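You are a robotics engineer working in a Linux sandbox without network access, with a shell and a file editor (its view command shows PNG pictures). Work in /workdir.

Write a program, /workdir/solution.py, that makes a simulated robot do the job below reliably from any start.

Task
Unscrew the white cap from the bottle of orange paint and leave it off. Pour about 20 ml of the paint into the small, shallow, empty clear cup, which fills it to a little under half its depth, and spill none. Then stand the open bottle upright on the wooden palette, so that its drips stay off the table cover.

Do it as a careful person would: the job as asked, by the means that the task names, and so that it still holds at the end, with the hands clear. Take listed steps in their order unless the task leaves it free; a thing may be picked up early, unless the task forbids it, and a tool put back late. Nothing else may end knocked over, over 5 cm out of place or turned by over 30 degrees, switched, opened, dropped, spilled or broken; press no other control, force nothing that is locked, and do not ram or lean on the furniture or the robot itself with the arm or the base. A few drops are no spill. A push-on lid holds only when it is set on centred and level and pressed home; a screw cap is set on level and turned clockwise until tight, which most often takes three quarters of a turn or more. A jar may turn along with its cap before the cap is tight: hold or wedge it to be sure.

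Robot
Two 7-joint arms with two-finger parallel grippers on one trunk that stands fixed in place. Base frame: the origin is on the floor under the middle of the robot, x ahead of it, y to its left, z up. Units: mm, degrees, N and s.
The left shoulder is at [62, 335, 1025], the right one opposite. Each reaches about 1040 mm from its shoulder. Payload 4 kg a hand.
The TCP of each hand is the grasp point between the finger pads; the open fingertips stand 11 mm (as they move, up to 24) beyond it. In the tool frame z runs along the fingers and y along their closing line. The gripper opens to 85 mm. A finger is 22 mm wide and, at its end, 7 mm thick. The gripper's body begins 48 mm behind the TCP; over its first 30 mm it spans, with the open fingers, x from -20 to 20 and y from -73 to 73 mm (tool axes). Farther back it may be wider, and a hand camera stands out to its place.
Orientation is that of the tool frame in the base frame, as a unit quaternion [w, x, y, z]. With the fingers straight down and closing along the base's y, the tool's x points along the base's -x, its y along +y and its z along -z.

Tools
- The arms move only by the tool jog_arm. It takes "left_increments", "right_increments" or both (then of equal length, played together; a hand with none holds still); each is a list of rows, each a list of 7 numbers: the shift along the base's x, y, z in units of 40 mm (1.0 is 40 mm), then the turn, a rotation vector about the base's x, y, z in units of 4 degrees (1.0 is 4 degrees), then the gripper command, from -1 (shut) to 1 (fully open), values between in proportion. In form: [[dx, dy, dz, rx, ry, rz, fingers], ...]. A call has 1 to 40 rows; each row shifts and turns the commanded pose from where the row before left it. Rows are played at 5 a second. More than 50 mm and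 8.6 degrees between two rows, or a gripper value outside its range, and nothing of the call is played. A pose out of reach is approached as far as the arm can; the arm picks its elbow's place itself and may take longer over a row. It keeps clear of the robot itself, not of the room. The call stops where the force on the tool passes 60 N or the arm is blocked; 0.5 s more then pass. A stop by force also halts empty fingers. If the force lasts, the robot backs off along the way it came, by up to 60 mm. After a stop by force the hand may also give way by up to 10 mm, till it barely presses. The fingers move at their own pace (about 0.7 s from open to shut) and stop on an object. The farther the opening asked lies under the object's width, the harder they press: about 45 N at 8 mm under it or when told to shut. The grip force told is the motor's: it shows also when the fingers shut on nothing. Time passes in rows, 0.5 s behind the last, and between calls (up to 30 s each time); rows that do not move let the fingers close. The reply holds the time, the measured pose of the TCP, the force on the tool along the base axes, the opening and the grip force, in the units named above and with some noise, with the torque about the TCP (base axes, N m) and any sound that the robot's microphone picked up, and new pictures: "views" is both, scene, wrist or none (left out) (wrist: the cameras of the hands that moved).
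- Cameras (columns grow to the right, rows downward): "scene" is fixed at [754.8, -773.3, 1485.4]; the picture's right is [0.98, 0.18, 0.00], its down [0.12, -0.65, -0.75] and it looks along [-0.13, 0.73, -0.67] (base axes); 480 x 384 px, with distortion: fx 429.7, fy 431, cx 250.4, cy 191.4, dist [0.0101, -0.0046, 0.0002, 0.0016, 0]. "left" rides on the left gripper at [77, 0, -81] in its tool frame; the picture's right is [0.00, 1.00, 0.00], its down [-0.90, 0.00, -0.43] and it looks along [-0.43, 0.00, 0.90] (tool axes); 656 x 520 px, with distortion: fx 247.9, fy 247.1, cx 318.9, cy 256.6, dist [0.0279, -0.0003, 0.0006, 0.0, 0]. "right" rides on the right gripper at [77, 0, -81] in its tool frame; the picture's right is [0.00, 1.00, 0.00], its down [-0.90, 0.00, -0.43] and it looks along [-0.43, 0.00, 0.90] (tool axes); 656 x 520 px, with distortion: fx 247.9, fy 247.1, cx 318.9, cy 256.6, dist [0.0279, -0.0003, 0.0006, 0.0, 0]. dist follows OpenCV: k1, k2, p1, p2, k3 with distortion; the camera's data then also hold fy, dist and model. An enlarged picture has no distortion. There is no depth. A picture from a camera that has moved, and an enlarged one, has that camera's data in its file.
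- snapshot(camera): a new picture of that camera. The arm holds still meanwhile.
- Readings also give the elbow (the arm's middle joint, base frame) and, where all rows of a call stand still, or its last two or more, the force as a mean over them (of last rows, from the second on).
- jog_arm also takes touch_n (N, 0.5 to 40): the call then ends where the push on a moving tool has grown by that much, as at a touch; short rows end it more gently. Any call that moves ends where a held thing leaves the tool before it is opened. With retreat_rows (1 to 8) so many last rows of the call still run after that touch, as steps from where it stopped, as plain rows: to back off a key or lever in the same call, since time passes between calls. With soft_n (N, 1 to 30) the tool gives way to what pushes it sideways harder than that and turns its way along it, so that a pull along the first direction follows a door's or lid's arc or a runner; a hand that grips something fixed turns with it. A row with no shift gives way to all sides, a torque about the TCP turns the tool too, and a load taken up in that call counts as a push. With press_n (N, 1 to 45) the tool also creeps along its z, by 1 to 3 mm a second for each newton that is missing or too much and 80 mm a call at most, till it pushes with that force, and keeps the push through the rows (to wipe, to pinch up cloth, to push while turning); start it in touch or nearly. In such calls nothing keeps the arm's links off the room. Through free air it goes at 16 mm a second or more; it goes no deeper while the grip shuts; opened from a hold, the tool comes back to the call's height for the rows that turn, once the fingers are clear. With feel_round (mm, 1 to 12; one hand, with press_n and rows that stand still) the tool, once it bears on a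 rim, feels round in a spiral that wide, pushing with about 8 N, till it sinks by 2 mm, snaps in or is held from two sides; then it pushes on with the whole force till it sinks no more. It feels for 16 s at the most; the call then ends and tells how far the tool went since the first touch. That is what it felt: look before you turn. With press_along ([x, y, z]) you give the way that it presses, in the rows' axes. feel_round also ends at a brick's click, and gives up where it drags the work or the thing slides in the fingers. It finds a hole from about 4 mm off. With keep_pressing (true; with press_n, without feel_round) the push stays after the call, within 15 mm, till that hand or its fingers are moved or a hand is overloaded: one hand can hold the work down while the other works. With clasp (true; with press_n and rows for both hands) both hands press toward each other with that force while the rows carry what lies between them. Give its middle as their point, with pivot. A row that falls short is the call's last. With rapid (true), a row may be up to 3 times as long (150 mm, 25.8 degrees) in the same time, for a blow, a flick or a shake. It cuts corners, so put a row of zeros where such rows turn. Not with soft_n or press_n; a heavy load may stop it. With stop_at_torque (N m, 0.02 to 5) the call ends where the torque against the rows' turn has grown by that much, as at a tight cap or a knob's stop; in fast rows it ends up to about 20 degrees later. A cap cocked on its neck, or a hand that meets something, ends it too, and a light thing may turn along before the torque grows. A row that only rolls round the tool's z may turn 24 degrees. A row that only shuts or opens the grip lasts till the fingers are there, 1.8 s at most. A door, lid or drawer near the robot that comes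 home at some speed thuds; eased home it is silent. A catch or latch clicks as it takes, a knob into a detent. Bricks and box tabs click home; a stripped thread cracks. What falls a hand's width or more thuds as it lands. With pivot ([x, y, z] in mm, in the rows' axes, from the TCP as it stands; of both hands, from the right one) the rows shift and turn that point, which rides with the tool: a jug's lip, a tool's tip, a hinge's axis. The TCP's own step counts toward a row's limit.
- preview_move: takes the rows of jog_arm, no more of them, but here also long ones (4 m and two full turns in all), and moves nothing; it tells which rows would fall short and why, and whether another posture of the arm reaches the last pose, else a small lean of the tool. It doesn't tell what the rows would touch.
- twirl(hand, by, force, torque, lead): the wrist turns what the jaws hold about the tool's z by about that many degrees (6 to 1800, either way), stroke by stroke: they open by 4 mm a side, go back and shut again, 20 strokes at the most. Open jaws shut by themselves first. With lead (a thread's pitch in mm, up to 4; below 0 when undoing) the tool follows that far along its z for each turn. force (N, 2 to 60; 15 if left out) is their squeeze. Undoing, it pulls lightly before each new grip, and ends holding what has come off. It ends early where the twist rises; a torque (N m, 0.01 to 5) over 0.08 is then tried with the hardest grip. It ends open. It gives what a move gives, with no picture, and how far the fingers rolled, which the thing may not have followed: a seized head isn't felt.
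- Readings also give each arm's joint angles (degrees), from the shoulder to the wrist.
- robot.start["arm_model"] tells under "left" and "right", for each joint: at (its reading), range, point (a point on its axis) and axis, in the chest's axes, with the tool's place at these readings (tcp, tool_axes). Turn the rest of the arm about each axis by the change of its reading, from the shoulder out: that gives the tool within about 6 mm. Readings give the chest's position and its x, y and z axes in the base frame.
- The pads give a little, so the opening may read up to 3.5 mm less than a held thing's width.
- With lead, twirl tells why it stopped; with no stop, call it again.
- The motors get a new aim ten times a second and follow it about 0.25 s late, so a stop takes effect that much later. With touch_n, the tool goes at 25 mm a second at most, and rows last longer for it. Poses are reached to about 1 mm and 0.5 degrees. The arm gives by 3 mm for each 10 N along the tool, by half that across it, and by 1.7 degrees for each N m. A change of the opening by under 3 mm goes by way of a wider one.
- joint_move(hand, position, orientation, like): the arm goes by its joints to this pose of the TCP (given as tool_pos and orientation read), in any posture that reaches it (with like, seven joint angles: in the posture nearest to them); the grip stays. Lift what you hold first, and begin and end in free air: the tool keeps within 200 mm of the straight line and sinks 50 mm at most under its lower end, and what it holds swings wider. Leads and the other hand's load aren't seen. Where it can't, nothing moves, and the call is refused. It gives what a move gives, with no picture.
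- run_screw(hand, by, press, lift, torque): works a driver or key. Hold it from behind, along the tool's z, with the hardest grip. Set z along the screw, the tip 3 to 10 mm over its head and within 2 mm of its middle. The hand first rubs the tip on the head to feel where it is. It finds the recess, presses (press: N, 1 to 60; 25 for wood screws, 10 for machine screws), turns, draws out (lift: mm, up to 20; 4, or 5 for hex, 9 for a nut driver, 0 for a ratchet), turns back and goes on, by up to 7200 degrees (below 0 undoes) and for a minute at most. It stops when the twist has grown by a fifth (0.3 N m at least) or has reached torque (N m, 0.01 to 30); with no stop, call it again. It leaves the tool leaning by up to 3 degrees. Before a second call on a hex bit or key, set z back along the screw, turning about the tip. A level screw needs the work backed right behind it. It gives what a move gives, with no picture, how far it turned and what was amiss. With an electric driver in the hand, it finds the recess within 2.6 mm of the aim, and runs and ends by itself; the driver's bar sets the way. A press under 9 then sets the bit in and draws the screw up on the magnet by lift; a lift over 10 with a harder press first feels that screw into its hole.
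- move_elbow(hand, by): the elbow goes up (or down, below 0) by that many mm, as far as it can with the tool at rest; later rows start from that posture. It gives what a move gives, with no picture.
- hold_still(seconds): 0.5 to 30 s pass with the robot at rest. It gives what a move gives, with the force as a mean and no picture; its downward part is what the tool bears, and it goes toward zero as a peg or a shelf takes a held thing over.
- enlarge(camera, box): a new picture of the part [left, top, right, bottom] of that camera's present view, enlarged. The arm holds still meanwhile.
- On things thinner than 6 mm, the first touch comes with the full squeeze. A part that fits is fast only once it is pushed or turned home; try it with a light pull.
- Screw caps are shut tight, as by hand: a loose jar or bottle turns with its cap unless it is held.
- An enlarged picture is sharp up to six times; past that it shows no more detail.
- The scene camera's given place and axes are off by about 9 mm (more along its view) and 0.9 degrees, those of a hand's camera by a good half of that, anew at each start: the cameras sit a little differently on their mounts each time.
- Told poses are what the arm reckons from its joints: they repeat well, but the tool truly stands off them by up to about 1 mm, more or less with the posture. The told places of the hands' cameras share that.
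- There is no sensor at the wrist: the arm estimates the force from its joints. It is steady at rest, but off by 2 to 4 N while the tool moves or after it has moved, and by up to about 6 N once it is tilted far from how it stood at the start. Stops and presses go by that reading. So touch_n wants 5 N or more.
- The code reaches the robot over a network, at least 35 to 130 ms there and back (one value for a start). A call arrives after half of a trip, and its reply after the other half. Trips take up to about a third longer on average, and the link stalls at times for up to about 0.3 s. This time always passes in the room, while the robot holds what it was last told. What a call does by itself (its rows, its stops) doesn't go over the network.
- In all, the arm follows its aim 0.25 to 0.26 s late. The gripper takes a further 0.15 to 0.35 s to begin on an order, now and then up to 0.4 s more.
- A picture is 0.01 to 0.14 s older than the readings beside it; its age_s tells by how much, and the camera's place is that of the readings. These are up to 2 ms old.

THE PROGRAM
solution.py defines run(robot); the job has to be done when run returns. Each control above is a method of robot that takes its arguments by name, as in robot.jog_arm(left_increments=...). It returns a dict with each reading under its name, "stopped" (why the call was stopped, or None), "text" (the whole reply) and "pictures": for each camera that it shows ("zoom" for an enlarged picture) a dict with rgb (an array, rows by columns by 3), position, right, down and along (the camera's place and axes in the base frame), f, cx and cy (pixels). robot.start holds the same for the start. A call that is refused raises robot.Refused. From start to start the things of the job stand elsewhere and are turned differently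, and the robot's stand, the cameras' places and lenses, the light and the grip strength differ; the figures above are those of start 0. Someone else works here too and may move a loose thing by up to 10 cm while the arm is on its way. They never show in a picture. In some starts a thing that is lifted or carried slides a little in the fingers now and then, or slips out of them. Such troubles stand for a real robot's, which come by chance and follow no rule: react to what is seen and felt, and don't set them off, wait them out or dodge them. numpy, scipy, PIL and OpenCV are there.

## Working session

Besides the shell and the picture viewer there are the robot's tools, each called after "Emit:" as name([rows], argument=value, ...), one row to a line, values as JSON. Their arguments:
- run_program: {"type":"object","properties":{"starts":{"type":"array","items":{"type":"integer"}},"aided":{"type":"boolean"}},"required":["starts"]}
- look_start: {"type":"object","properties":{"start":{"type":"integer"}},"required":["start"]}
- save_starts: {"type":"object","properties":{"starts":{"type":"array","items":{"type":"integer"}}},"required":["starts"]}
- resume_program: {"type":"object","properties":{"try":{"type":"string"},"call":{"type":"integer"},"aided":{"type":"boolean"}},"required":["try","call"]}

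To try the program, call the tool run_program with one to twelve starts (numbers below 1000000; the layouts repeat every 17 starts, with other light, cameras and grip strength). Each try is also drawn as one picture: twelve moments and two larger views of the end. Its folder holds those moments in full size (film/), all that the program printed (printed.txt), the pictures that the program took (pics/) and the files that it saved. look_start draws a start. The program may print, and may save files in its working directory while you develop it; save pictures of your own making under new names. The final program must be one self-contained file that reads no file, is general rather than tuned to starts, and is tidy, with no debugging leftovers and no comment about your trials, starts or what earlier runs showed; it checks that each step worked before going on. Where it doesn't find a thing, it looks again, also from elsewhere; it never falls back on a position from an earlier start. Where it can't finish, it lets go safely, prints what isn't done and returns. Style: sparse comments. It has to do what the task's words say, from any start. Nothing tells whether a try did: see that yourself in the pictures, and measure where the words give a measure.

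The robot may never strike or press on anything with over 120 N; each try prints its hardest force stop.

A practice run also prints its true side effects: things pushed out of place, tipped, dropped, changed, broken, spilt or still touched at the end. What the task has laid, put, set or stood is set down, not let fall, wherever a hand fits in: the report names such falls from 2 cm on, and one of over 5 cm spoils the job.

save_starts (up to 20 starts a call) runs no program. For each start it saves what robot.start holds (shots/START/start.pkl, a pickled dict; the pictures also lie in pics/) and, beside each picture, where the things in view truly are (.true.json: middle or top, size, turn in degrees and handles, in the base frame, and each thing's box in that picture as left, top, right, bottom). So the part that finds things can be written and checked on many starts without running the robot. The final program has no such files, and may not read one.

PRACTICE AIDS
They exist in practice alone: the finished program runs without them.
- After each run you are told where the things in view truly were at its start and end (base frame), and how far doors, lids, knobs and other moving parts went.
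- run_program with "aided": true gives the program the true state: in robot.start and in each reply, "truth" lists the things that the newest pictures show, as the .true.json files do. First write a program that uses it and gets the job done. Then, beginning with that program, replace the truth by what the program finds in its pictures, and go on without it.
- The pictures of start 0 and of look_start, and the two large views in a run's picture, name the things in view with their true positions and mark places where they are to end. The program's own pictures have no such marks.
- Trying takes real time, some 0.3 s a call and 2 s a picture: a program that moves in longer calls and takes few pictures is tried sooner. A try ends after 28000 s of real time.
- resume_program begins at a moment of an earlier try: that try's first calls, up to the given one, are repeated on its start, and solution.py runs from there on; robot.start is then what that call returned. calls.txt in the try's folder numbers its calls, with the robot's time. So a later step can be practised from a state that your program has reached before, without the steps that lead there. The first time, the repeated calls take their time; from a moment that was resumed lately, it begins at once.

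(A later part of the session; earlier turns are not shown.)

View /workdir/m.png

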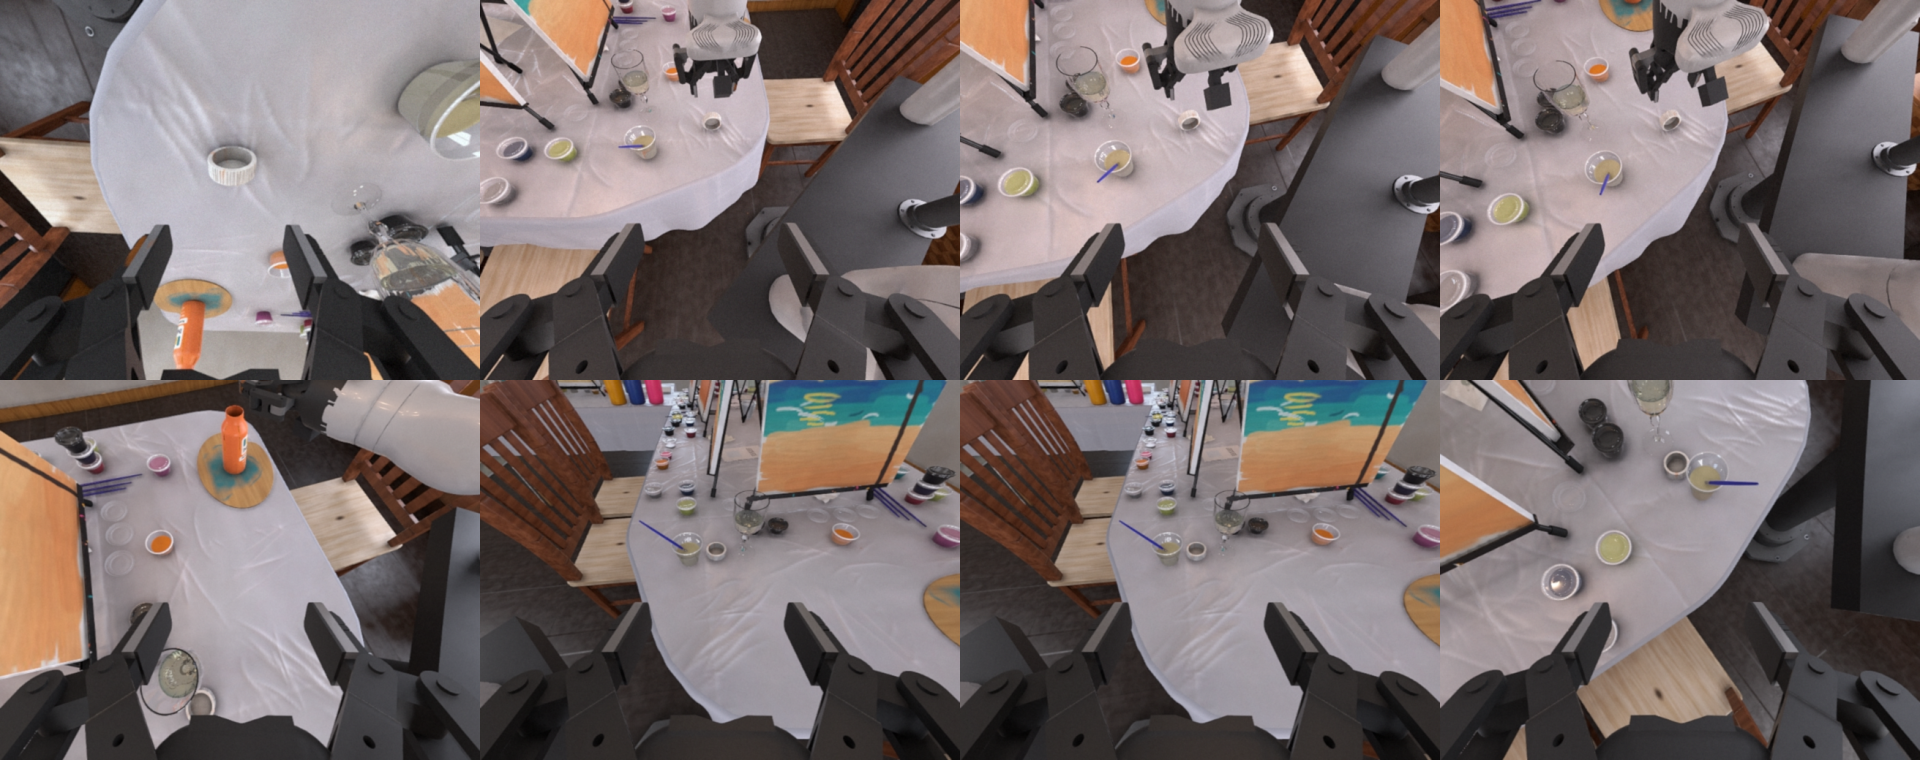

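```bash
cd /workdir && cat final.sh build.sh && wc -l src/* && cat src/g_job.py
```

```text
cd /workdir && cat src/[a-g]_*.py | grep -v -E '^\s*log\(' > solution.py; python3 -c "import ast;ast.parse(open('/workdir/solution.py').read())" && wc -l solution.py && awk 'length>120{print FILENAME": "FNR": "length}' solution.py; grep -n -E '\blog\(|open\(|truth|import ' solution.py
cd /workdir && cat src/[a-y]_*.py > solution.py && python3 -m pyflakes solution.py 2>/dev/null; python3 -c "import ast;ast.parse(open('/workdir/solution.py').read())" && wc -l solution.py
  112 src/a_head.py
  195 src/b_arm.py
  117 src/c_view.py
   49 src/d_calib.py
  221 src/e_find.py
  362 src/f_table.py
  527 src/g_job.py
   31 src/y_log.py
   18 src/z_inject.py
   29 src/z_survey_dev.py
 1661 total


# ---------------------------------------------------------------- the job

SURVEY = ((520, 90, 1130, 40, 64), (450, 170, 1010, 0, 40), (500, 330, 1090, -30, 54))
APPROACH = ((150, 70), (0, 70), (0, 35), (0, 0))
SEAT_TO_WORK, SEAT_TO_CARRY = (10, 5, 8, 7), (10, 5, 22, 10)


class Job:
    def __init__(self, robot):
        self.rig = Rig(robot)
        self.left, self.right = self.rig.left, self.rig.right
        self.table = self.planner = self.station = None
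        self.places = {}
        self.seat, self.seat_bias, self.seat_limits = np.zeros(4), np.zeros(4), SEAT_TO_WORK
        self.capped, self.cap_rests, self.parked = True, False, False
        self.tilt = self.poured = 0.0

    # ---- looking

    def survey(self):
        rig = self.rig
        views = [View(rig.robot.start["pictures"][name], camera) for name, camera in rig.cameras.items()]
        focus = views[0].on_level(views[0].centre, 40)
        middle = (self.left.pos[1] + self.right.pos[1]) / 2
        for arm, side in ((self.left, 1), (self.right, -1)):
            for x, y, z, az, pitch in SURVEY:
                rot = tool_frame(bearing(focus - arm.shoulder) + side * az, pitch)
                arm.roll_toward(rot)
                arm.move(arm.within_reach(np.array([x, middle + side * y, z], float), rot), rot)
                views.append(rig.look(arm.side))
            rig.cameras[arm.side].locate([v for v in views if v.camera.name == arm.side], arm.pos, arm.rot)
            log("survey", arm)
        self.left.swing(self.left.pos, self.left.rot)
        for camera in rig.cameras.values():
            camera.balance(views)
        calibrate(views, list(rig.cameras.values()))
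        centre = work_centre(views)
        self.table = Table(views, centre, self.places)
        self.planner = Planner(self.table, self.left, self.right)
        for name, (finder, enough, _) in FINDERS.items():
            place, quality = finder(views, centre, 520)
            log("found", name, place, quality)
            if quality > enough:
                self.places[name] = place
            else:
                self.search(name, centre, 520)
        self.table.forget(self.places["bottle"], 62)
        self.table.forget(self.places["palette"], 168)
        self.right.swing(*self.planner.staging(*grip_pose(self.planner.grasp())))
        log("staged", self.right, self.left)

    def search(self, name, centre, span):
        """Looks for a thing from other sides. Only the wine glass, which is just in the way, may be absent."""
        finder, enough, _ = FINDERS[name]
        views = [self.rig.look("scene"), self.rig.look("right")] if name in ("palette", "glass") else []
        for offset in (0, 55, -55):
            self.look_from(offset, centre, WIDE)
            views.append(self.rig.look("left"))
            place, quality = finder(views, centre, span)
            log("search", name, place, quality)
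            if quality > enough:
                self.places[name] = place
                return
        if name != "glass":
            raise Trouble(f"the {name} is not to be found")

    def look_from(self, offset, place, distances):
        aim = bearing(self.left.shoulder - above(place, 0)) + offset
        self.watch(place, distances, self.right.body(), lambda side: abs(wrap(side - aim)) < 25)

    def screens(self, view):
        """Balls that may hide the table from a camera."""
        arms = [arm.body() for arm in (self.left, self.right) if arm.side != view.camera.name]
        return np.vstack([*arms, with_radius(above(self.places["bottle"], np.array([25, 55, 85, 120])), 36)])

    def showing(self, views, name, place):
        marks = above(place, FINDERS[name][2]) + 22 * circle(8)
        return [v for v in views if name == "palette" or v.shows(marks, self.screens(v)).all()]

    def has_moved(self, views, *names):
        """Looks for things at their places, then round about if they are gone, and tells whether any has moved."""
        moved = False
        for name in set(names) & set(self.places):
            finder, enough, _ = FINDERS[name]
            clear = self.showing(views, name, self.places[name])
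            if not clear:
                continue
            place, quality = finder(clear, self.places[name], 4)
            if quality < enough / 2:
                place, quality = finder(clear, self.places[name], 115)
            log("  relook", name, "".join(v.camera.name[0] for v in clear), place, quality, length(place - self.places[name]))
            # A palette that is partly hidden seems to have shifted.
            slack = 10 + (170 * (1 - quality) if name == "palette" else 0)
            if quality > enough and length(place - self.places[name]) > slack and self.showing(clear, name, place):
                self.places[name], moved = place, True
                log("MOVED", name)
        return moved

    def is_on_palette(self, place):
        ring = above(place, PALETTE_THICKNESS) + np.vstack([r * circle(36) for r in (42, 50, 58)])
        board = bare = 0.0
        for view in map(self.rig.look, self.rig.cameras):
            shown = ring[view.shows(ring, self.screens(view))]
            board, bare = board + view.sample(view.palette, shown).sum(), bare + view.sample(view.cover, shown).sum()
        log("on palette", board, bare)
        return board > 10 + 6 * bare

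    def fly(self, arm, pos, rot):
        if arm.is_at(pos, rot):
            return
        arm.roll_toward(rot)
        if not arm.follow(self.planner.flight(arm, pos, rot)[0]) and not arm.is_at(pos, rot):
            log("SWING", arm, pos)
            arm.swing(pos, rot)
        if not arm.is_at(pos, rot):
            arm.go(pos, rot)
        arm.raise_elbow()
        log("fly", arm)

    def watch(self, place, distances, swept, suits=np.isfinite):
        """Takes the left camera to where it sees a place from a side that suits, out of the right arm's way."""
        pos, rot, side, margin = self.planner.lookouts(place, distances, swept)
        merit = np.minimum(margin, 45) + margin / 4 - length(pos - self.left.pos) / 30
        merit += 100 * (suits(side) & (margin > 0))
        for i in np.argsort(-merit)[:200]:
            merit[i] += 1000 + 3 * min(self.planner.flight(self.left, pos[i], rot[i])[1], 25)
        for _ in range(3):
            best = np.argmax(merit)
            log("watch", margin[best], self.planner.flight(self.left, pos[best], rot[best])[1])
            with contextlib.suppress(Trouble):
                return self.fly(self.left, pos[best], rot[best])
            merit[length(pos - pos[best]) < 150] = -np.inf
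        raise Trouble("the left hand finds no place to watch from")

    # ---- the bottle in the right hand

    def floor(self):
        return PALETTE_THICKNESS * (length(self.station[:2] - self.places["palette"]) < 125)

    def take_bottle(self):
        right = self.right
        for attempt in range(6):
            stages = APPROACH[2:]
            if self.station is None:
                if attempt:
                    self.search("bottle", self.places["bottle"], 200)
                station, stages = self.planner.grasp(), APPROACH[1:]
                self.watch(station, CLOSE, np.vstack([right.balls(*grip_pose(station, *s)) for s in APPROACH]))
                self.fly(right, *grip_pose(station, *APPROACH[0]))
                self.station = station
            if self.approach(stages) and self.close_on_bottle():
                return
            self.withdraw()
        raise Trouble("the bottle could not be gripped")

    def approach(self, stages):
        """Brings the open hand round the bottle, as long as each look shows it about where it was."""
        for lift, back in stages:
            views = [self.rig.look("left"), self.rig.look("right")]
            place, quality = find_bottle(views, self.places["bottle"], 115)
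            log("  relook", "bottle", place, quality, length(place - self.places["bottle"]))
            if quality < FINDERS["bottle"][1]:
                return False
            shift, self.places["bottle"] = length(place - self.places["bottle"]), place
            if self.has_moved(views, "cup", "glass") or shift > 18:
                return False
            self.station = stations_at(place, self.station[2])
            if self.right.move(*grip_pose(self.station, lift + self.floor(), back), step=20):
                return False
        return self.look_at_seat()[1] > 0.15

    def look_at_seat(self):
        expected = self.seat + self.seat_bias
        return find_seat(self.rig.look("right"), self.right.pos, self.right.rot, self.capped, expected)

    def close_on_bottle(self):
        self.right.open_to(0)
        if self.capped:
            self.seat_bias = self.look_at_seat()[0] * [0, 1, 1, 0]
        log("closed", self.right, self.seat_bias)
        return self.is_seated() and abs(self.seat[0]) < 8

    def release(self):
        """Opens the right hand and backs it off the bottle."""
        self.right.open_to(85)
        self.seat = np.zeros(4)
        forward = heading(self.station[2])
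        ahead = (above(self.station, 0) - self.right.pos) @ forward
        self.right.go(self.right.pos - max(APPROACH[0][1] + GRIP_AHEAD - ahead, 0) * forward, step=20)

    def withdraw(self):
        self.release()
        self.right.go(above(self.right.pos, GRIP_HEIGHT + APPROACH[0][0]))
        self.station = None

    def is_seated(self):
        """Measures how the bottle sits in the hand, and tells whether that is still good."""
        seat, quality = self.look_at_seat()
        self.seat = seat - self.seat_bias
        log("  seat", self.seat, quality, self.right)
        return self.right.holds(2 * BOTTLE_RADIUS) and quality > 0.15 and (abs(self.seat) < self.seat_limits).all()

    def set_down(self):
        right = self.right
        pos, rot = grip_pose(self.station, self.floor() + max(self.seat[2], 0))
        if right.pos[2] > pos[2] + 7:
            right.move(pos + 5 * UP, rot, step=8)
        if right.pos[2] > pos[2]:
            right.move(pos - 2 * UP, rot, step=3, touch_n=7)
        self.places["bottle"] = held_bottle(right.pos, right.rot, self.seat * [1, 0, 0, 0])[0][:2]
        log("set down", right)

    def take_anew(self):
        log("SLIP")
        self.set_down()
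        self.release()
        self.take_bottle()

    def carry(self, plan, watch, *names):
        """Carries the bottle leg by leg, and plans anew after a slip or when one of the named things has moved."""
        for _ in range(12):
            route = plan(self.station)
            log("route", route)
            watch(route)
            if self.has_moved([self.rig.look("left")], *names):
                continue
            if all(self.carry_to(station) and not self.has_moved([self.rig.look("left")], *names)
                   for station in (route[0], *legs(route, 50))):
                return
        raise Trouble("the bottle could not be carried to its place")

    def carry_to(self, station):
        right, pose = self.right, grip_pose(station, CARRY_HEIGHT + max(self.seat[2], 0))
        stopped = right.move(*pose, step=17)
        arrived = right.is_at(*pose)
        if not arrived:
            log("SHORT", right, stopped)
            az = bearing(right.rot[:, 2])
            station = stations_at(right.pos + GRIP_AHEAD * heading(az), az)
        self.station, self.places["bottle"] = station, station[:2]
        if not self.is_seated():
            self.take_anew()
            return False
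        if stopped:
            raise Trouble(f"the bottle has met something on its way: {stopped}")
        right.raise_elbow()
        return arrived

    # ---- the cap

    def uncap(self):
        left, planner = self.left, self.planner
        self.take_bottle()
        if length(planner.to_uncap(self.station)[-1] - self.station) > 1:
            self.carry(planner.to_uncap, lambda route: self.watch(route[-1], CLOSE, planner.swept_by(route)),
                       "cup", "glass", "palette")
            self.set_down()
        top = above(self.places["bottle"], FLY_HEIGHT)
        self.fly(left, top, tool_frame(bearing(top - left.shoulder), 90.0))
        for _ in range(4):
            if self.unscrew():
                self.capped = False
                left.move(above(left.pos, FLY_HEIGHT))
                return
            left.open_to(70)
            left.go(top)
            if not self.is_seated():
                self.take_anew()
        raise Trouble("the cap does not come off")

    def unscrew(self):
        left, place = self.left, held_bottle(self.right.pos, self.right.rot, self.seat)[0]
        left.roll_toward(tool_frame(self.station[2], 90.0), 100, 180)
        left.open_to(70)
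        left.go(above(place, CAP_GRIP_HEIGHT + 25))
        left.go(above(place, CAP_GRIP_HEIGHT), step=10)
        log("at cap", left)
        self.rig.call("twirl", hand="left", by=-720, force=45, lead=-3, torque=2)
        log("twirl", left)
        if not left.holds(CAP_WIDTH):
            return False
        left.grip = SHUT
        return not left.move(left.pos + 18 * UP, step=5, touch_n=10) and left.holds(CAP_WIDTH) and self.is_open()

    def is_open(self):
        view = self.rig.look("right")
        foot, axis = held_bottle(self.right.pos, self.right.rot, self.seat + self.seat_bias)
        neck = foot + np.outer([129, 132, 135], axis) - NECK_RADIUS * heading(self.station[2])
        log("open", view.sample(view.orange, neck).mean())
        return view.sample(view.orange, neck).mean() > 0.5

    def stow_cap(self):
        """Where the bottle and the right hand leave the cap no room, they go on to the cup first."""
        try:
            self.put_cap_down()
        except Trouble:
            log("NO ROOM")
            self.carry_to_cup()
            self.put_cap_down()

    def put_cap_down(self):
        """Lowers the cap by feel onto a bare spot, and onto another one if something is in the way."""
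        left, tried = self.left, []
        while left.holds(CAP_WIDTH):
            if len(tried) == 3:
                raise Trouble("the cap could not be put down")
            spot = self.planner.cap_rest(self.station, tried)
            pos, rot = above(spot, CAP_GRIP_HEIGHT - CAP_FOOT), tool_frame(spot[2], 90.0)
            tried.append(spot[:2])
            with contextlib.suppress(Trouble):
                self.fly(left, above(pos, FLY_HEIGHT), rot)
                self.lower_cap(left, pos, rot)
                self.cap_rests = True
            left.go(above(left.pos, FLY_HEIGHT))
        left.open_to(85)
        self.places["cap"] = left.pos[:2]
        if not self.cap_rests:
            print("The cap has slipped out of the hand.")
        with contextlib.suppress(Trouble):
            self.locate_cap()

    @staticmethod
    def lower_cap(arm, pos, rot):
        arm.go(pos + 8 * UP, rot, step=10, touch_n=10)
        arm.move(pos - 3 * UP, rot, step=3, touch_n=6)
        log("cap down", arm)
        if not arm.holds(CAP_WIDTH):
            raise Trouble("the cap has left the hand")
        arm.open_to(70)

    def locate_cap(self, camera="left"):
        """Finds the loose cap, from other sides if need be, and tells which way its top faces."""
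        for offset in (None, 0, 55, -55):
            if offset is not None:
                self.look_from(offset, self.places["cap"], CLOSE)
            view, places = self.rig.look(camera if offset is None else "left"), self.table.bare()
            place, top, quality = find_cap(view, places[view.shows(above(places, 15), self.screens(view))])
            log("cap", place, top, quality)
            if quality > 0.2:
                self.places["cap"], self.cap_rests = place, top[2] > 0
                return top
        raise Trouble("the cap is not to be found")

    def right_the_cap(self):
        """Turns a cap that has fallen over until it lies top up."""
        arm, right = self.left, self.right
        for _ in range(7):
            top = self.locate_cap(arm.side)
            if self.cap_rests:
                return
            arm, first, last, goal = self.planner.cap_move(top)
            grip, rest = cap_grip(self.places["cap"], top, first), cap_grip(goal, last @ first.T @ top, last)
            log("cap move", arm.side, first[:, 2], last[:, 2], goal)
            if arm is right:
                swept = np.vstack([right.body(), right.balls(grip, first), right.balls(rest, last)])
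                if gap_between(self.left.body(), swept) < 60:
                    self.watch(goal, CLOSE + WIDE, swept)
                if right.rot[2, 2] > -0.5:
                    right.move(above(right.pos, STAGING_HEIGHT))
                    right.swing(*self.planner.staging(grip, first))
            arm.open_to(70)
            self.fly(arm, grip + CAP_HOVER * UP, first)
            seen = self.locate_cap(arm.side)
            aim = cap_grip(self.places["cap"], seen, first)
            if seen @ top > 0.95 and arm.is_at(grip + CAP_HOVER * UP, first) and length(aim - grip) < 15:
                self.shift_cap(arm, aim, rest, last)

    def shift_cap(self, arm, grip, rest, rot):
        with contextlib.suppress(Trouble):
            arm.go(grip + 30 * UP, step=10)
            arm.go(grip, step=5, touch_n=8)
            arm.open_to(0)
            log("cap gripped", arm)
            arm.go(grip + CAP_HOVER * UP, step=10)
            if arm.holds(CAP_WIDTH):
                self.fly(arm, rest + CAP_HOVER * UP, rot)
                self.lower_cap(arm, rest, rot)
        arm.open_to(70)
        arm.go(above(arm.pos, 25 + CAP_HOVER), step=10)
        arm.move(above(arm.pos, 60 + CAP_HOVER), tool_frame(bearing(arm.rot[:, 1]) + 90, 90.0))
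        self.places["cap"] = arm.pos[:2]

    # ---- pouring

    def carry_to_cup(self):
        def watch(route):
            cup = self.places["cup"]
            self.watch(cup, CLOSE, self.planner.swept_by(route, True), lambda side: sees_pour(side, cup, route[-1]))

        self.carry(self.planner.to_pour, watch, "cup", "glass")

    def pour(self):
        for _ in range(5):
            self.carry_to_cup()
            corners = self.rig.look("left").project(above(self.places["cup"], 25) + 58 * circle(16))
            box = np.r_[corners.min(0), corners.max(0)].round().astype(int).tolist()
            place, quality = centre_rim(self.rig.zoom("left", box), self.places["cup"])
            log("rim", place, quality)
            if quality > 0.1:
                self.places["cup"] = place
                seated = self.fill(box, 0.5 * quality)
                self.roll_to(0)
                if not seated:
                    self.take_anew()
                if self.poured > WANTED - 2.5:
                    break
            else:
                self.search("cup", self.places["cup"], 130)
        log("poured", self.poured)
        if abs(self.poured - WANTED) > 4:
            raise Trouble(f"the cup holds about {self.poured:.0f} ml")

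    def roll_to(self, tilt, sweep=4.0):
        tilts = np.linspace(self.tilt, tilt, int(abs(tilt - self.tilt) // 8) + 2)[1:]
        poses = [pour_pose(self.places["cup"], self.station, t, self.seat) for t in tilts]
        stopped = self.right.follow(poses, step=20, sweep=sweep)
        self.tilt = tilt
        if stopped or not self.right.is_at(*poses[-1]):
            log("ROLL", self.right, stopped, poses[-1][0])
            raise Trouble(f"the bottle could not be tipped: {stopped or 'out of reach'}")

    def fill(self, box, least_rim):
        """Tips the bottle bit by bit while watching the cup; tells whether it stayed seated in the hand."""
        for tilt in (25, 48):
            self.roll_to(tilt)
            if not self.is_seated():
                return False
        cup, limit, readings = self.places["cup"], POUR_TILTS[-1], []
        while self.tilt < limit:
            view = self.rig.zoom("left", box)
            if rim_quality(view, cup) < least_rim:
                log("RIM LOST", rim_quality(view, cup))
                break
            readings.append((self.rig.last["time"], paint_in_cup(view, cup)))
            (then, before), (now, volume) = readings[-3:][0], readings[-1]
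            rate = (volume - before) / max(now - then, 1)
            log("pour", now, self.tilt, volume, rate, rim_quality(view, cup), self.right.reading("opening"))
            if volume + 1.9 + 0.7 * rate > WANTED:
                break
            if volume > 1.1 * self.poured + 1:
                limit = min(limit, self.tilt + 8)
            elif not self.is_seated():
                return False
            self.roll_to(self.tilt + tilt_step(self.tilt, volume, rate))
        self.roll_to(self.tilt - 16, 8)
        self.rig.wait(4)
        self.poured = paint_in_cup(self.rig.zoom("left", box), cup)
        return self.is_seated()

    # ---- the palette

    def stand_on_palette(self):
        def watch(route):
            self.watch(self.places["palette"], WIDE, self.planner.swept_by(route))

        self.seat_limits = SEAT_TO_CARRY
        for _ in range(4):
            self.carry(self.planner.to_palette, watch, "palette", "glass")
            if self.is_on_palette(self.station):
                self.set_down()
                self.withdraw()
                self.parked = self.is_on_palette(self.find_standing())
                if self.parked:
                    return
                self.take_bottle()
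            self.search("palette", self.places["palette"], 150)
        raise Trouble("the bottle does not stand on the palette")

    def find_standing(self):
        place, quality = find_bottle([self.rig.look("left"), self.rig.look("right")], self.places["bottle"], 60)
        log("standing", place, quality)
        if quality < FINDERS["bottle"][1]:
            raise Trouble("the bottle does not stand upright")
        return place

    def let_go(self):
        """Stands the bottle up, puts the cap down and clears both hands, as far as that can be done."""
        def right_the_bottle():
            if self.tilt:
                self.roll_to(0)

        def clear_left():
            if not self.capped and self.left.holds(CAP_WIDTH):
                self.put_cap_down()
            self.left.open_to(85)
            self.left.go(above(self.left.pos, max(FLY_HEIGHT, self.left.pos[2] - TABLE)))

        def save_the_cover():
            if not self.capped and self.right.holds(2 * BOTTLE_RADIUS):
                self.stand_on_palette()

        def clear_right():
            if self.station is not None:
                if self.right.grip == SHUT:
                    self.set_down()
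                self.withdraw()

        for step in (right_the_bottle, clear_left, save_the_cover, clear_right):
                step()

    def left_undone(self):
        steps = {"taking the cap off": not self.capped, "laying the cap down": self.cap_rests,
                 "pouring 20 ml": abs(self.poured - WANTED) <= 4, "standing the bottle on the palette": self.parked}
        return [step for step, done in steps.items() if not done]


def run(robot):
    job = Job(robot)
    try:
        job.survey()
        job.uncap()
        job.stow_cap()
        job.pour()
        job.stand_on_palette()
        if not job.cap_rests:
            job.right_the_cap()
    except Exception as trouble:
        log("TROUBLE", __import__("traceback").format_exc()[-290:])
        job.let_go()
        print(f"Trouble: {trouble}")
    if job.left_undone():
        print(f"Not done: {', '.join(job.left_undone())}.")
    else:
        print(f"Done: the cap is off, the cup holds about {job.poured:.1f} ml and the bottle stands on the palette.")
```

```bash
cd /workdir && cat src/a_head.py src/b_arm.py src/c_view.py src/d_calib.py
```

```text
"""Unscrew the paint bottle, pour 20 ml into the portion cup and stand the bottle on the palette.

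The right hand holds the bottle from the side and carries it just above the table. The left hand
takes the cap off and keeps watch with its camera. Units: mm, degrees, ml.
"""
import contextlib
import itertools
from functools import cached_property, partial

import cv2
import numpy as np
from scipy import ndimage, optimize, sparse, spatial
from scipy.sparse import csgraph
from scipy.spatial.transform import Rotation

TABLE = 760.0
BOTTLE_RADIUS, BOTTLE_HEIGHT = 30.8, 138.0
NECK_RADIUS, CAP_WIDTH, CAP_DEPTH, CAP_FOOT = 19.0, 49.0, 18.0, 123.0
CUP_RIM, CUP_HEIGHT = 29.5, 27.5
CUP_FLOOR, CUP_FLOOR_RADIUS, CUP_FLARE = 1.2, 21.0, 0.243
PALETTE_AREA, PALETTE_THICKNESS = 48000.0, 4.0
WANTED = 20.0

GRIP_HEIGHT, GRIP_AHEAD, GRIP_PITCH = 74.0, 4.0, 6.0
CAP_GRIP_HEIGHT, CAP_HOVER = 146.0, 90.0
CARRY_HEIGHT, FLY_HEIGHT, STAGING_HEIGHT = 16.0, 240.0, 330.0
STAND_OFF = 82.0

UP = np.array([0.0, 0.0, 1.0])
OPEN, SHUT = 1.0, -1.0
CAMERA_MOUNT = np.array([77.0, 0.0, -81.0])


class Trouble(Exception):
    pass


# ---------------------------------------------------------------- geometry

def heading(az):
    a = np.radians(az)
    return np.stack([np.cos(a), np.sin(a), np.zeros_like(a)], axis=-1)


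def slant(az, rise):
    rise = np.radians(rise)[..., None]
    return heading(az) * np.cos(rise) + UP * np.sin(rise)


def circle(count):
    return heading(np.arange(count) * 360.0 / count)


def bearing(v):
    return np.degrees(np.arctan2(v[..., 1], v[..., 0]))


def wrap(angle):
    return (angle + 180.0) % 360.0 - 180.0


def length(v):
    return np.sqrt(np.einsum("...i,...i", v, v))


def unit(v):
    return v / length(v)[..., None]


def ramp(value, low, high):
    return np.clip((value - low) / (high - low), 0, 1)


def least(*values):
    return np.min(np.broadcast_arrays(*values), axis=0)


def above(place, height):
    place = np.asarray(place, float)
    return np.stack(np.broadcast_arrays(place[..., 0], place[..., 1], TABLE + height), axis=-1)


def lattice(centre, span, step):
    offsets = np.arange(-span, span + 1e-6, step)
    return np.asarray(centre)[:2] + np.stack(np.meshgrid(offsets, offsets), -1).reshape(-1, 2)


def largest(parts):
    return np.bincount(parts.ravel())[1:].argmax() + 1


def turn(rotvec):
    return Rotation.from_rotvec(np.radians(rotvec)).as_matrix()


def turn_between(start, end):
    return np.degrees(Rotation.from_matrix(end @ start.T).as_rotvec())


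def tool_frame(az, pitch):
    """Fingers pointing along az and down by pitch, closing level, with the camera on top."""
    y, z = np.broadcast_arrays(heading(az - 90.0), slant(az, -pitch))
    return np.stack([np.cross(y, z), y, z], axis=-1)


def climb(score, start, steps):
    """The best point near start, and its score."""
    start = np.asarray(start, float)
    simplex = np.vstack([start, start + np.diag(steps)])
    fit = optimize.minimize(lambda x: -score(x), start, method="Nelder-Mead",
                            options={"initial_simplex": simplex, "xatol": 0.1, "fatol": 1e-3})
    return fit.x, -fit.fun


# ---------------------------------------------------------------- arms

def hand_balls(pos, rot, opening):
    """Balls (x, y, z, radius) that together enclose a hand and its wrist."""
    half = opening / 2
    pairs = [(0, half + 5, 8, 12), (0, half + 6, -12, 12), (0, half + 17, -35, 18), (0, 52, -62, 18),
             (0, 52, -85, 18), (55, 25, -155, 26)]
    balls = np.array(pairs + [(x, -y, z, r) for x, y, z, r in pairs] + [
        (0, 0, -75, 28), (-35, 0, -103, 20), (80, 0, -100, 20), (0, 0, -125, 40), (0, 0, -170, 47),
        (0, 0, -215, 47), (0, 0, -260, 47), (0, 0, -310, 56)], float)
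    return with_radius(pos[..., None, :] + balls[:, :3] @ np.swapaxes(rot, -1, -2), balls[:, 3])


def with_radius(centres, radius):
    return np.concatenate([centres, np.broadcast_to(radius, centres.shape[:-1])[..., None]], axis=-1)


def balls_along(start, end, count, radius):
    share = np.linspace(0, 1, count)[:, None]
    return with_radius(start[..., None, :] * (1 - share) + end[..., None, :] * share, radius)


def gap_between(balls, others):
    gaps = [(length(balls[..., :3] - other[:3]) - balls[..., 3]).min(-1) - other[3] for other in others.reshape(-1, 4)]
    return np.min(gaps, axis=0)


class Arm:
    """One arm: its readings, its kinematics and its moves."""

    def __init__(self, rig, side):
        self.rig, self.side, self.grip = rig, side, OPEN
        start = rig.robot.start
        model = start["arm_model"][side]
        chest, axes = np.array(start["chest position"]), np.array(start["chest axes"])
        self.zero, self.limits = np.array(model["at"]), np.array(model["range"])
        self.points = chest + np.array(model["point"]) @ axes
        self.axes = unit(np.array(model["axis"]) @ axes)
        self.zero_pose = chest + np.array(model["tcp"]) @ axes, (np.array(model["tool_axes"]) @ axes).T
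        self.shoulder = self.points[1]
        self.upper = length(self.points[3] - self.points[1])
        self.fore = length(self.points[5] - self.points[3])
        self.hand = length(self.zero_pose[0] - self.points[5])

    def reading(self, name):
        return np.array(self.rig.last[f"{self.side}_{name}"], float)

    @property
    def pos(self):
        return self.reading("tool_pos")

    @property
    def rot(self):
        return Rotation.from_quat(np.roll(self.reading("orientation"), -1)).as_matrix()

    def holds(self, width):
        return self.reading("grasp_force") > 3 and -5.5 < self.reading("opening") - width < 3

    def forward(self, joints):
        pos, rot = self.zero_pose
        steps = turn(self.axes * (joints - self.zero)[:, None])
        for point, step in zip(self.points[::-1], steps[::-1]):
            pos, rot = point + step @ (pos - point), step @ rot
        return pos, rot

    def posture(self, pos, rot):
        """Joint angles for a pose, with the elbow up and the wrist's rolls near their middle."""
        def error(joints):
            p, r = self.forward(joints)
            return np.r_[p - pos, 3 * turn_between(r, rot), joints[2]]
        swing = wrap(bearing(pos - self.hand * rot[:, 2] - self.shoulder)) * self.axes[0, 2]
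        fits = [optimize.least_squares(error, [swing, 45, 0, 100, 0, bend, 0], bounds=self.limits.T)
                for bend in (-60, 60)]
        return min(fits, key=lambda f: f.cost + np.abs(f.x[[4, 6]]).sum() / 100).x

    def wrist_and_elbow(self, pos, rot):
        wrist = pos - self.hand * rot[..., 2]
        arm = wrist - self.shoulder
        span = length(arm)[..., None]
        along = (span ** 2 + self.upper ** 2 - self.fore ** 2) / (2 * span)
        rise = np.sqrt(np.maximum(self.upper ** 2 - along ** 2, 0))
        arm = arm / span
        return wrist, self.shoulder + along * arm + rise * unit(UP - arm[..., 2:] * arm)

    def balls(self, pos, rot, opening=85):
        wrist, elbow = self.wrist_and_elbow(pos, rot)
        return np.concatenate([hand_balls(pos, rot, opening), balls_along(wrist, elbow, 5, 60),
                               balls_along(elbow, self.shoulder, 5, 60)], -2)

    def body(self):
        return self.balls(self.pos, self.rot, self.reading("opening"))

    def slack(self, pos, rot):
        """Roughly how many mm a pose lies inside the arm's comfortable reach (below 0: outside)."""
        wrist, elbow = self.wrist_and_elbow(pos, rot)
        arm = wrist - self.shoulder
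        bend = np.degrees(np.arccos(np.clip((unit(wrist - elbow) * rot[..., 2]).sum(-1), -1, 1)))
        return least(self.upper + self.fore - 8 - length(arm), length(arm) - 275,
                     length(arm[..., :2]) - 190, 4 * (112 - bend))

    def within_reach(self, pos, rot):
        """The nearest position toward or away from the shoulder that has some slack."""
        outward = unit((pos - self.hand * rot[:, 2] - self.shoulder) * [1, 1, 0])
        line = pos + np.outer(sorted(range(-300, 301, 10), key=abs), outward)
        return line[np.argmax(self.slack(line, rot) > 10)]

    def play(self, rows, **options):
        for i in range(0, len(rows), 40):
            chunk = np.array(rows[i:i + 40], float).tolist()
            stopped = self.rig.call("jog_arm", **{f"{self.side}_increments": chunk}, **options)["stopped"]
            if stopped:
                return stopped
        return None

    def follow(self, poses, step=30.0, sweep=7.0, **options):
        """Moves through (position, rotation) poses and returns why it was stopped, if it was."""
        pos, rot, rows = self.pos, self.rot, []
        for goal, facing in poses:
            shift, swing = goal - pos, turn_between(rot, facing)
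            count = int(np.ceil(max(length(shift) / step, length(swing) / sweep, 1)))
            rows += [[*shift / count / 40, *swing / count / 4, self.grip]] * count
            pos, rot = goal, facing
        return self.play(rows + [[0] * 6 + [self.grip]], **options)

    def move(self, pos, rot=None, **options):
        return self.follow([(pos, self.rot if rot is None else rot)], **options)

    def is_at(self, pos, rot):
        return length(self.pos - pos) < 4 and length(turn_between(self.rot, rot)) < 2.5

    def go(self, pos, rot=None, **options):
        """A move that has to arrive."""
        rot = self.rot if rot is None else rot
        for _ in range(2):
            stopped = self.move(pos, rot, **options)
            if self.is_at(pos, rot):
                return
            if stopped:
                break
        log("go failed", self, pos, self.rig.last["text"][:600])
        raise Trouble(f"the {self.side} hand did not get where it should: {stopped or 'out of reach'}")

    def swing(self, pos, rot):
        """Goes to a pose in free air by the joints, into a posture with room to work in."""
        try:
            self.rig.call("joint_move", hand=self.side, position=pos.tolist(), like=self.posture(pos, rot).tolist(),
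                          orientation=np.roll(Rotation.from_matrix(rot).as_quat(), 1).tolist())
        except self.rig.robot.Refused:
            self.move(pos, rot)

    def roll_toward(self, rot, last_joint=0.0, period=360):
        """Rolls the hand toward a rotation, the way round that brings the last joint nearest an angle."""
        here, now = self.rot, self.reading("joint angles")[6]
        z, y = here[:, 2], here[:, 1]
        roll = np.degrees(np.arctan2(np.cross(y, rot[:, 1]) @ z, y @ rot[:, 1])) + period * np.arange(-2, 3)
        joint = now + roll * np.sign(self.axes[6] @ self.zero_pose[1][:, 2])
        roll = roll[np.argmin(abs(joint - last_joint) + 1000 * (abs(joint) > 168))]
        if abs(roll) > 60 or period < 360:
            count = int(abs(roll) // 18) + 1
            self.play([[0, 0, 0, *z * roll / count / 4, self.grip]] * count + [[0] * 6 + [self.grip]])

    def raise_elbow(self):
        sag = self.wrist_and_elbow(self.pos, self.rot)[1][2] - self.reading("elbow")[2]
        if sag > 70:
            self.rig.call("move_elbow", hand=self.side, by=float(sag - 10))

    def open_to(self, width):
        self.grip = width / 42.5 - 1
        self.play([[0] * 6 + [self.grip]] * 2)


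class Rig:
    """The robot with its latest readings, its arms and its cameras."""

    def __init__(self, robot):
        self.robot, self.last = robot, robot.start
        self.left, self.right = Arm(self, "left"), Arm(self, "right")
        self.cameras = {name: Camera(name) for name in ("scene", "left", "right")}

    def call(self, name, **arguments):
        reply = getattr(self.robot, name)(**arguments)
        if "left_tool_pos" in reply:
            self.last = reply
        return reply

    def wait(self, seconds):
        self.call("hold_still", seconds=seconds)

    def look(self, camera):
        return View(self.call("snapshot", camera=camera)["pictures"][camera], self.cameras[camera])

    def zoom(self, camera, box):
        return View(self.call("enlarge", camera=camera, box=box)["pictures"]["zoom"], self.cameras[camera])


# ---------------------------------------------------------------- pictures

def finger_outline():
    """Points on the edges of the open fingertips as a hand camera sees them, and the way out at each."""
    edges = (((-11, 42.5, -22), (-11, 42.5, 6), (0, -1, 0)), ((-8, 42.5, 10), (8, 42.5, 10), (0, -1, 0)),
             ((11, 44, 10), (11, 48, 10), (0, 0, 1)))
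    finger = np.concatenate([np.linspace([start, out], [end, out], 8) for start, end, out in edges])
    return np.swapaxes(np.concatenate([finger, finger * [1, -1, 1]]), 0, 1)


class Camera:
    """What has been measured of a camera: how it sits on its mount, how sure that is, and its white."""

    def __init__(self, name):
        self.name, self.white, self.blind = name, np.ones(3), False
        self.offset, self.doubt = np.zeros(6), np.array([6, 6, 10, 0.6, 0.6, 0.6])

    def locate(self, views, pos, rot):
        """Finds a hand camera's place from the fingers, which stay dark while all else changes between pictures."""
        view = views[-1]
        light = cv2.GaussianBlur(np.max([v.rgb.mean(-1) for v in views], 0), (0, 0), 0.8)
        light /= np.median(light)
        self.blind = light < 0.55
        points, outward = finger_outline() @ rot.T

        def score(shifts, gap):
            edge = pos + points - (shifts @ view.told_rot.T)[..., None, :]
            return (view.sample(light, edge + gap * outward) - view.sample(light, edge - gap * outward)).mean(-1)

        shifts = np.array(list(itertools.product(range(-14, 15, 2), range(-14, 15, 2), range(-33, 34, 3))), float)
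        shift, _ = climb(partial(score, gap=1.2), shifts[np.argmax(score(shifts, 2))], [1, 1, 2])
        shift, quality = climb(partial(score, gap=0.6), shift, [0.5, 0.5, 1])
        log("fingers", shift, quality)
        if quality > 0.15:
            self.offset[:3], self.doubt = shift, np.array([1, 1, 0.4, 0.4, 0.4, 0.4])

    def balance(self, views):
        pixels = np.concatenate([v.rgb[::4, ::4].reshape(-1, 3) for v in views if v.camera is self]).astype(float)
        top = pixels.max(1)
        pale = (top - pixels.min(1) < 0.25 * top) & (top > 0.55 * np.percentile(top, 90))
        self.white = np.median(pixels[pale], 0)


class View:
    """An undistorted picture with the pose of its camera."""

    def __init__(self, picture, camera):
        self.camera = camera
        self.told_pos = np.array(picture["position"], float)
        self.told_rot = np.column_stack([picture["right"], picture["down"], picture["along"]])
        self.focal = np.array([picture["f"], picture.get("fy", picture["f"])])
        self.centre = np.array([picture["cx"], picture["cy"]])
        self.rgb = np.ascontiguousarray(picture["rgb"], np.uint8)
        if "dist" in picture:
            lens = np.array([[self.focal[0], 0, self.centre[0]], [0, self.focal[1], self.centre[1]], [0, 0, 1]])
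            self.rgb = cv2.undistort(self.rgb, lens, np.array(picture["dist"], float))
        self.settle()

    def settle(self):
        self.pos = self.told_pos + self.told_rot @ self.camera.offset[:3]
        self.rot = self.told_rot @ turn(self.camera.offset[3:])

    def project(self, points):
        local = (points - self.pos) @ self.rot
        depth = local[..., 2:]
        return np.where(depth > 5, self.centre + self.focal * local[..., :2] / np.maximum(depth, 5), -1e4)

    def rays(self, pixels):
        flat = (np.asarray(pixels, float) - self.centre) / self.focal
        return np.concatenate([flat, np.ones(flat.shape[:-1] + (1,))], axis=-1) @ self.rot.T

    def on_level(self, pixels, height):
        rays = self.rays(pixels)
        return self.pos + rays * ((TABLE + height - self.pos[2]) / np.minimum(rays[..., 2:], -1e-3))

    def shows(self, points, screens):
        """Which points are in the picture and not behind any of the balls."""
        pixels, rays, offsets = self.project(points), points - self.pos, screens[:, :3] - self.pos
        along = np.clip(unit(rays) @ offsets.T, 0, length(rays)[:, None])
        hidden = length(along[..., None] * unit(rays)[:, None] - offsets) < screens[:, 3]
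        return ((pixels > 15) & (pixels < np.array(self.rgb.shape[1::-1]) - 15)).all(1) & ~hidden.any(1)

    def sample(self, image, points, outside=0.0):
        pixels = self.project(points)
        values = ndimage.map_coordinates(image, pixels.reshape(-1, 2).T[::-1], np.float32, order=1, cval=outside)
        return values.reshape(pixels.shape[:-1])

    @cached_property
    def tints(self):
        """Logs of red over green, of green over blue and of brightness, all zero on the table cover."""
        logs = np.log((self.rgb + 4.0) / (self.camera.white + 4.0)).astype(np.float32)
        red, green, blue = cv2.split(cv2.GaussianBlur(logs, (0, 0), 0.8))
        return red - green, green - blue, (red + green + blue) / 3

    @cached_property
    def orange(self):
        red, yellow, light = self.tints
        return ramp(red, 0.15, 0.6) * ramp(yellow, 0.0, 0.15) * ramp(light, -1.7, -1.3)

    @cached_property
    def ivory(self):
        red, yellow, light = self.tints
        return (4 * np.clip(yellow, 0, 0.08) + np.clip(light, -0.25, 0.25)) * (np.hypot(red, yellow) < 0.16)

    @cached_property
    def palette(self):
        red, yellow, light = self.tints
        wood = (abs(red - 0.19) < 0.11) & (abs(yellow - 0.37) < 0.16)
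        smear = (red > -0.7) & (yellow > -0.15) & (yellow > 0.25 + red) & (red < 0.1) & (yellow < 0.5)
        return ((wood | smear) & (light > -0.8) & (light < 0.1)).astype(np.float32)

    @cached_property
    def cover(self):
        red, yellow, light = self.tints
        return ((np.hypot(red, yellow) < 0.075) & (light > -0.4)).astype(np.float32)


def calibrate(views, cameras):
    """Finds how each camera sits on its mount from features that several pictures share."""
    sift, matcher = cv2.SIFT_create(1500, contrastThreshold=0.015), cv2.BFMatcher()
    features = []
    for view in views:
        keys, marks = sift.detectAndCompute(cv2.cvtColor(view.rgb, cv2.COLOR_RGB2GRAY), None)
        features.append((np.array([k.pt for k in keys]), marks))
    pairs = []
    for (a, (pa, da)), (b, (pb, db)) in itertools.combinations(zip(views, features), 2):
        if da is None or db is None or length(a.pos - b.pos) < 60:
            continue
        found = [m[0] for m in matcher.knnMatch(da, db, k=2) if len(m) == 2 and m[0].distance < 0.8 * m[1].distance]
        if len(found) > 3:
            pairs.append((a, b, pa[[m.queryIdx for m in found]], pb[[m.trainIdx for m in found]]))

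    def meet(a, b, pa, pb):
        ra, rb = unit(a.rays(pa)), unit(b.rays(pb))
        normal, base = np.cross(ra, rb), b.pos - a.pos
        sine = np.maximum(length(normal), 1e-6)
        ta = (np.cross(base, rb) * normal).sum(-1) / sine ** 2
        tb = (np.cross(base, ra) * normal).sum(-1) / sine ** 2
        miss = normal @ base / sine / np.hypot(ta / a.focal[0], tb / b.focal[0])
        return miss, (np.minimum(ta, tb) > 130) & (np.maximum(ta, tb) < 2500) & (sine > 0.1)

    guess, doubt = np.array([c.offset for c in cameras]), np.array([c.doubt for c in cameras])

    def apply(x):
        for camera, offset in zip(cameras, guess + x.reshape(-1, 6) * doubt):
            camera.offset = offset
        for view in views:
            view.settle()

    def error(x, kept, scale):
        apply(x)
        miss = np.concatenate([meet(*pair)[0] for pair in kept] + [np.zeros(1)])
        return np.r_[np.sign(miss) * np.sqrt(np.log1p((miss / scale) ** 2)), x]

    x = np.zeros(guess.size)
    apply(x)
    for gate, scale in ((9.0, 2.0), (3.0, 0.8), (1.5, 0.6)):
        kept = []
        for a, b, pa, pb in pairs:
            miss, sound = meet(a, b, pa, pb)
            good = sound & (np.abs(miss) < gate)
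            kept.append((a, b, pa[good], pb[good]))
        x = optimize.least_squares(error, x, args=(kept, scale), max_nfev=12).x
        apply(x)
```

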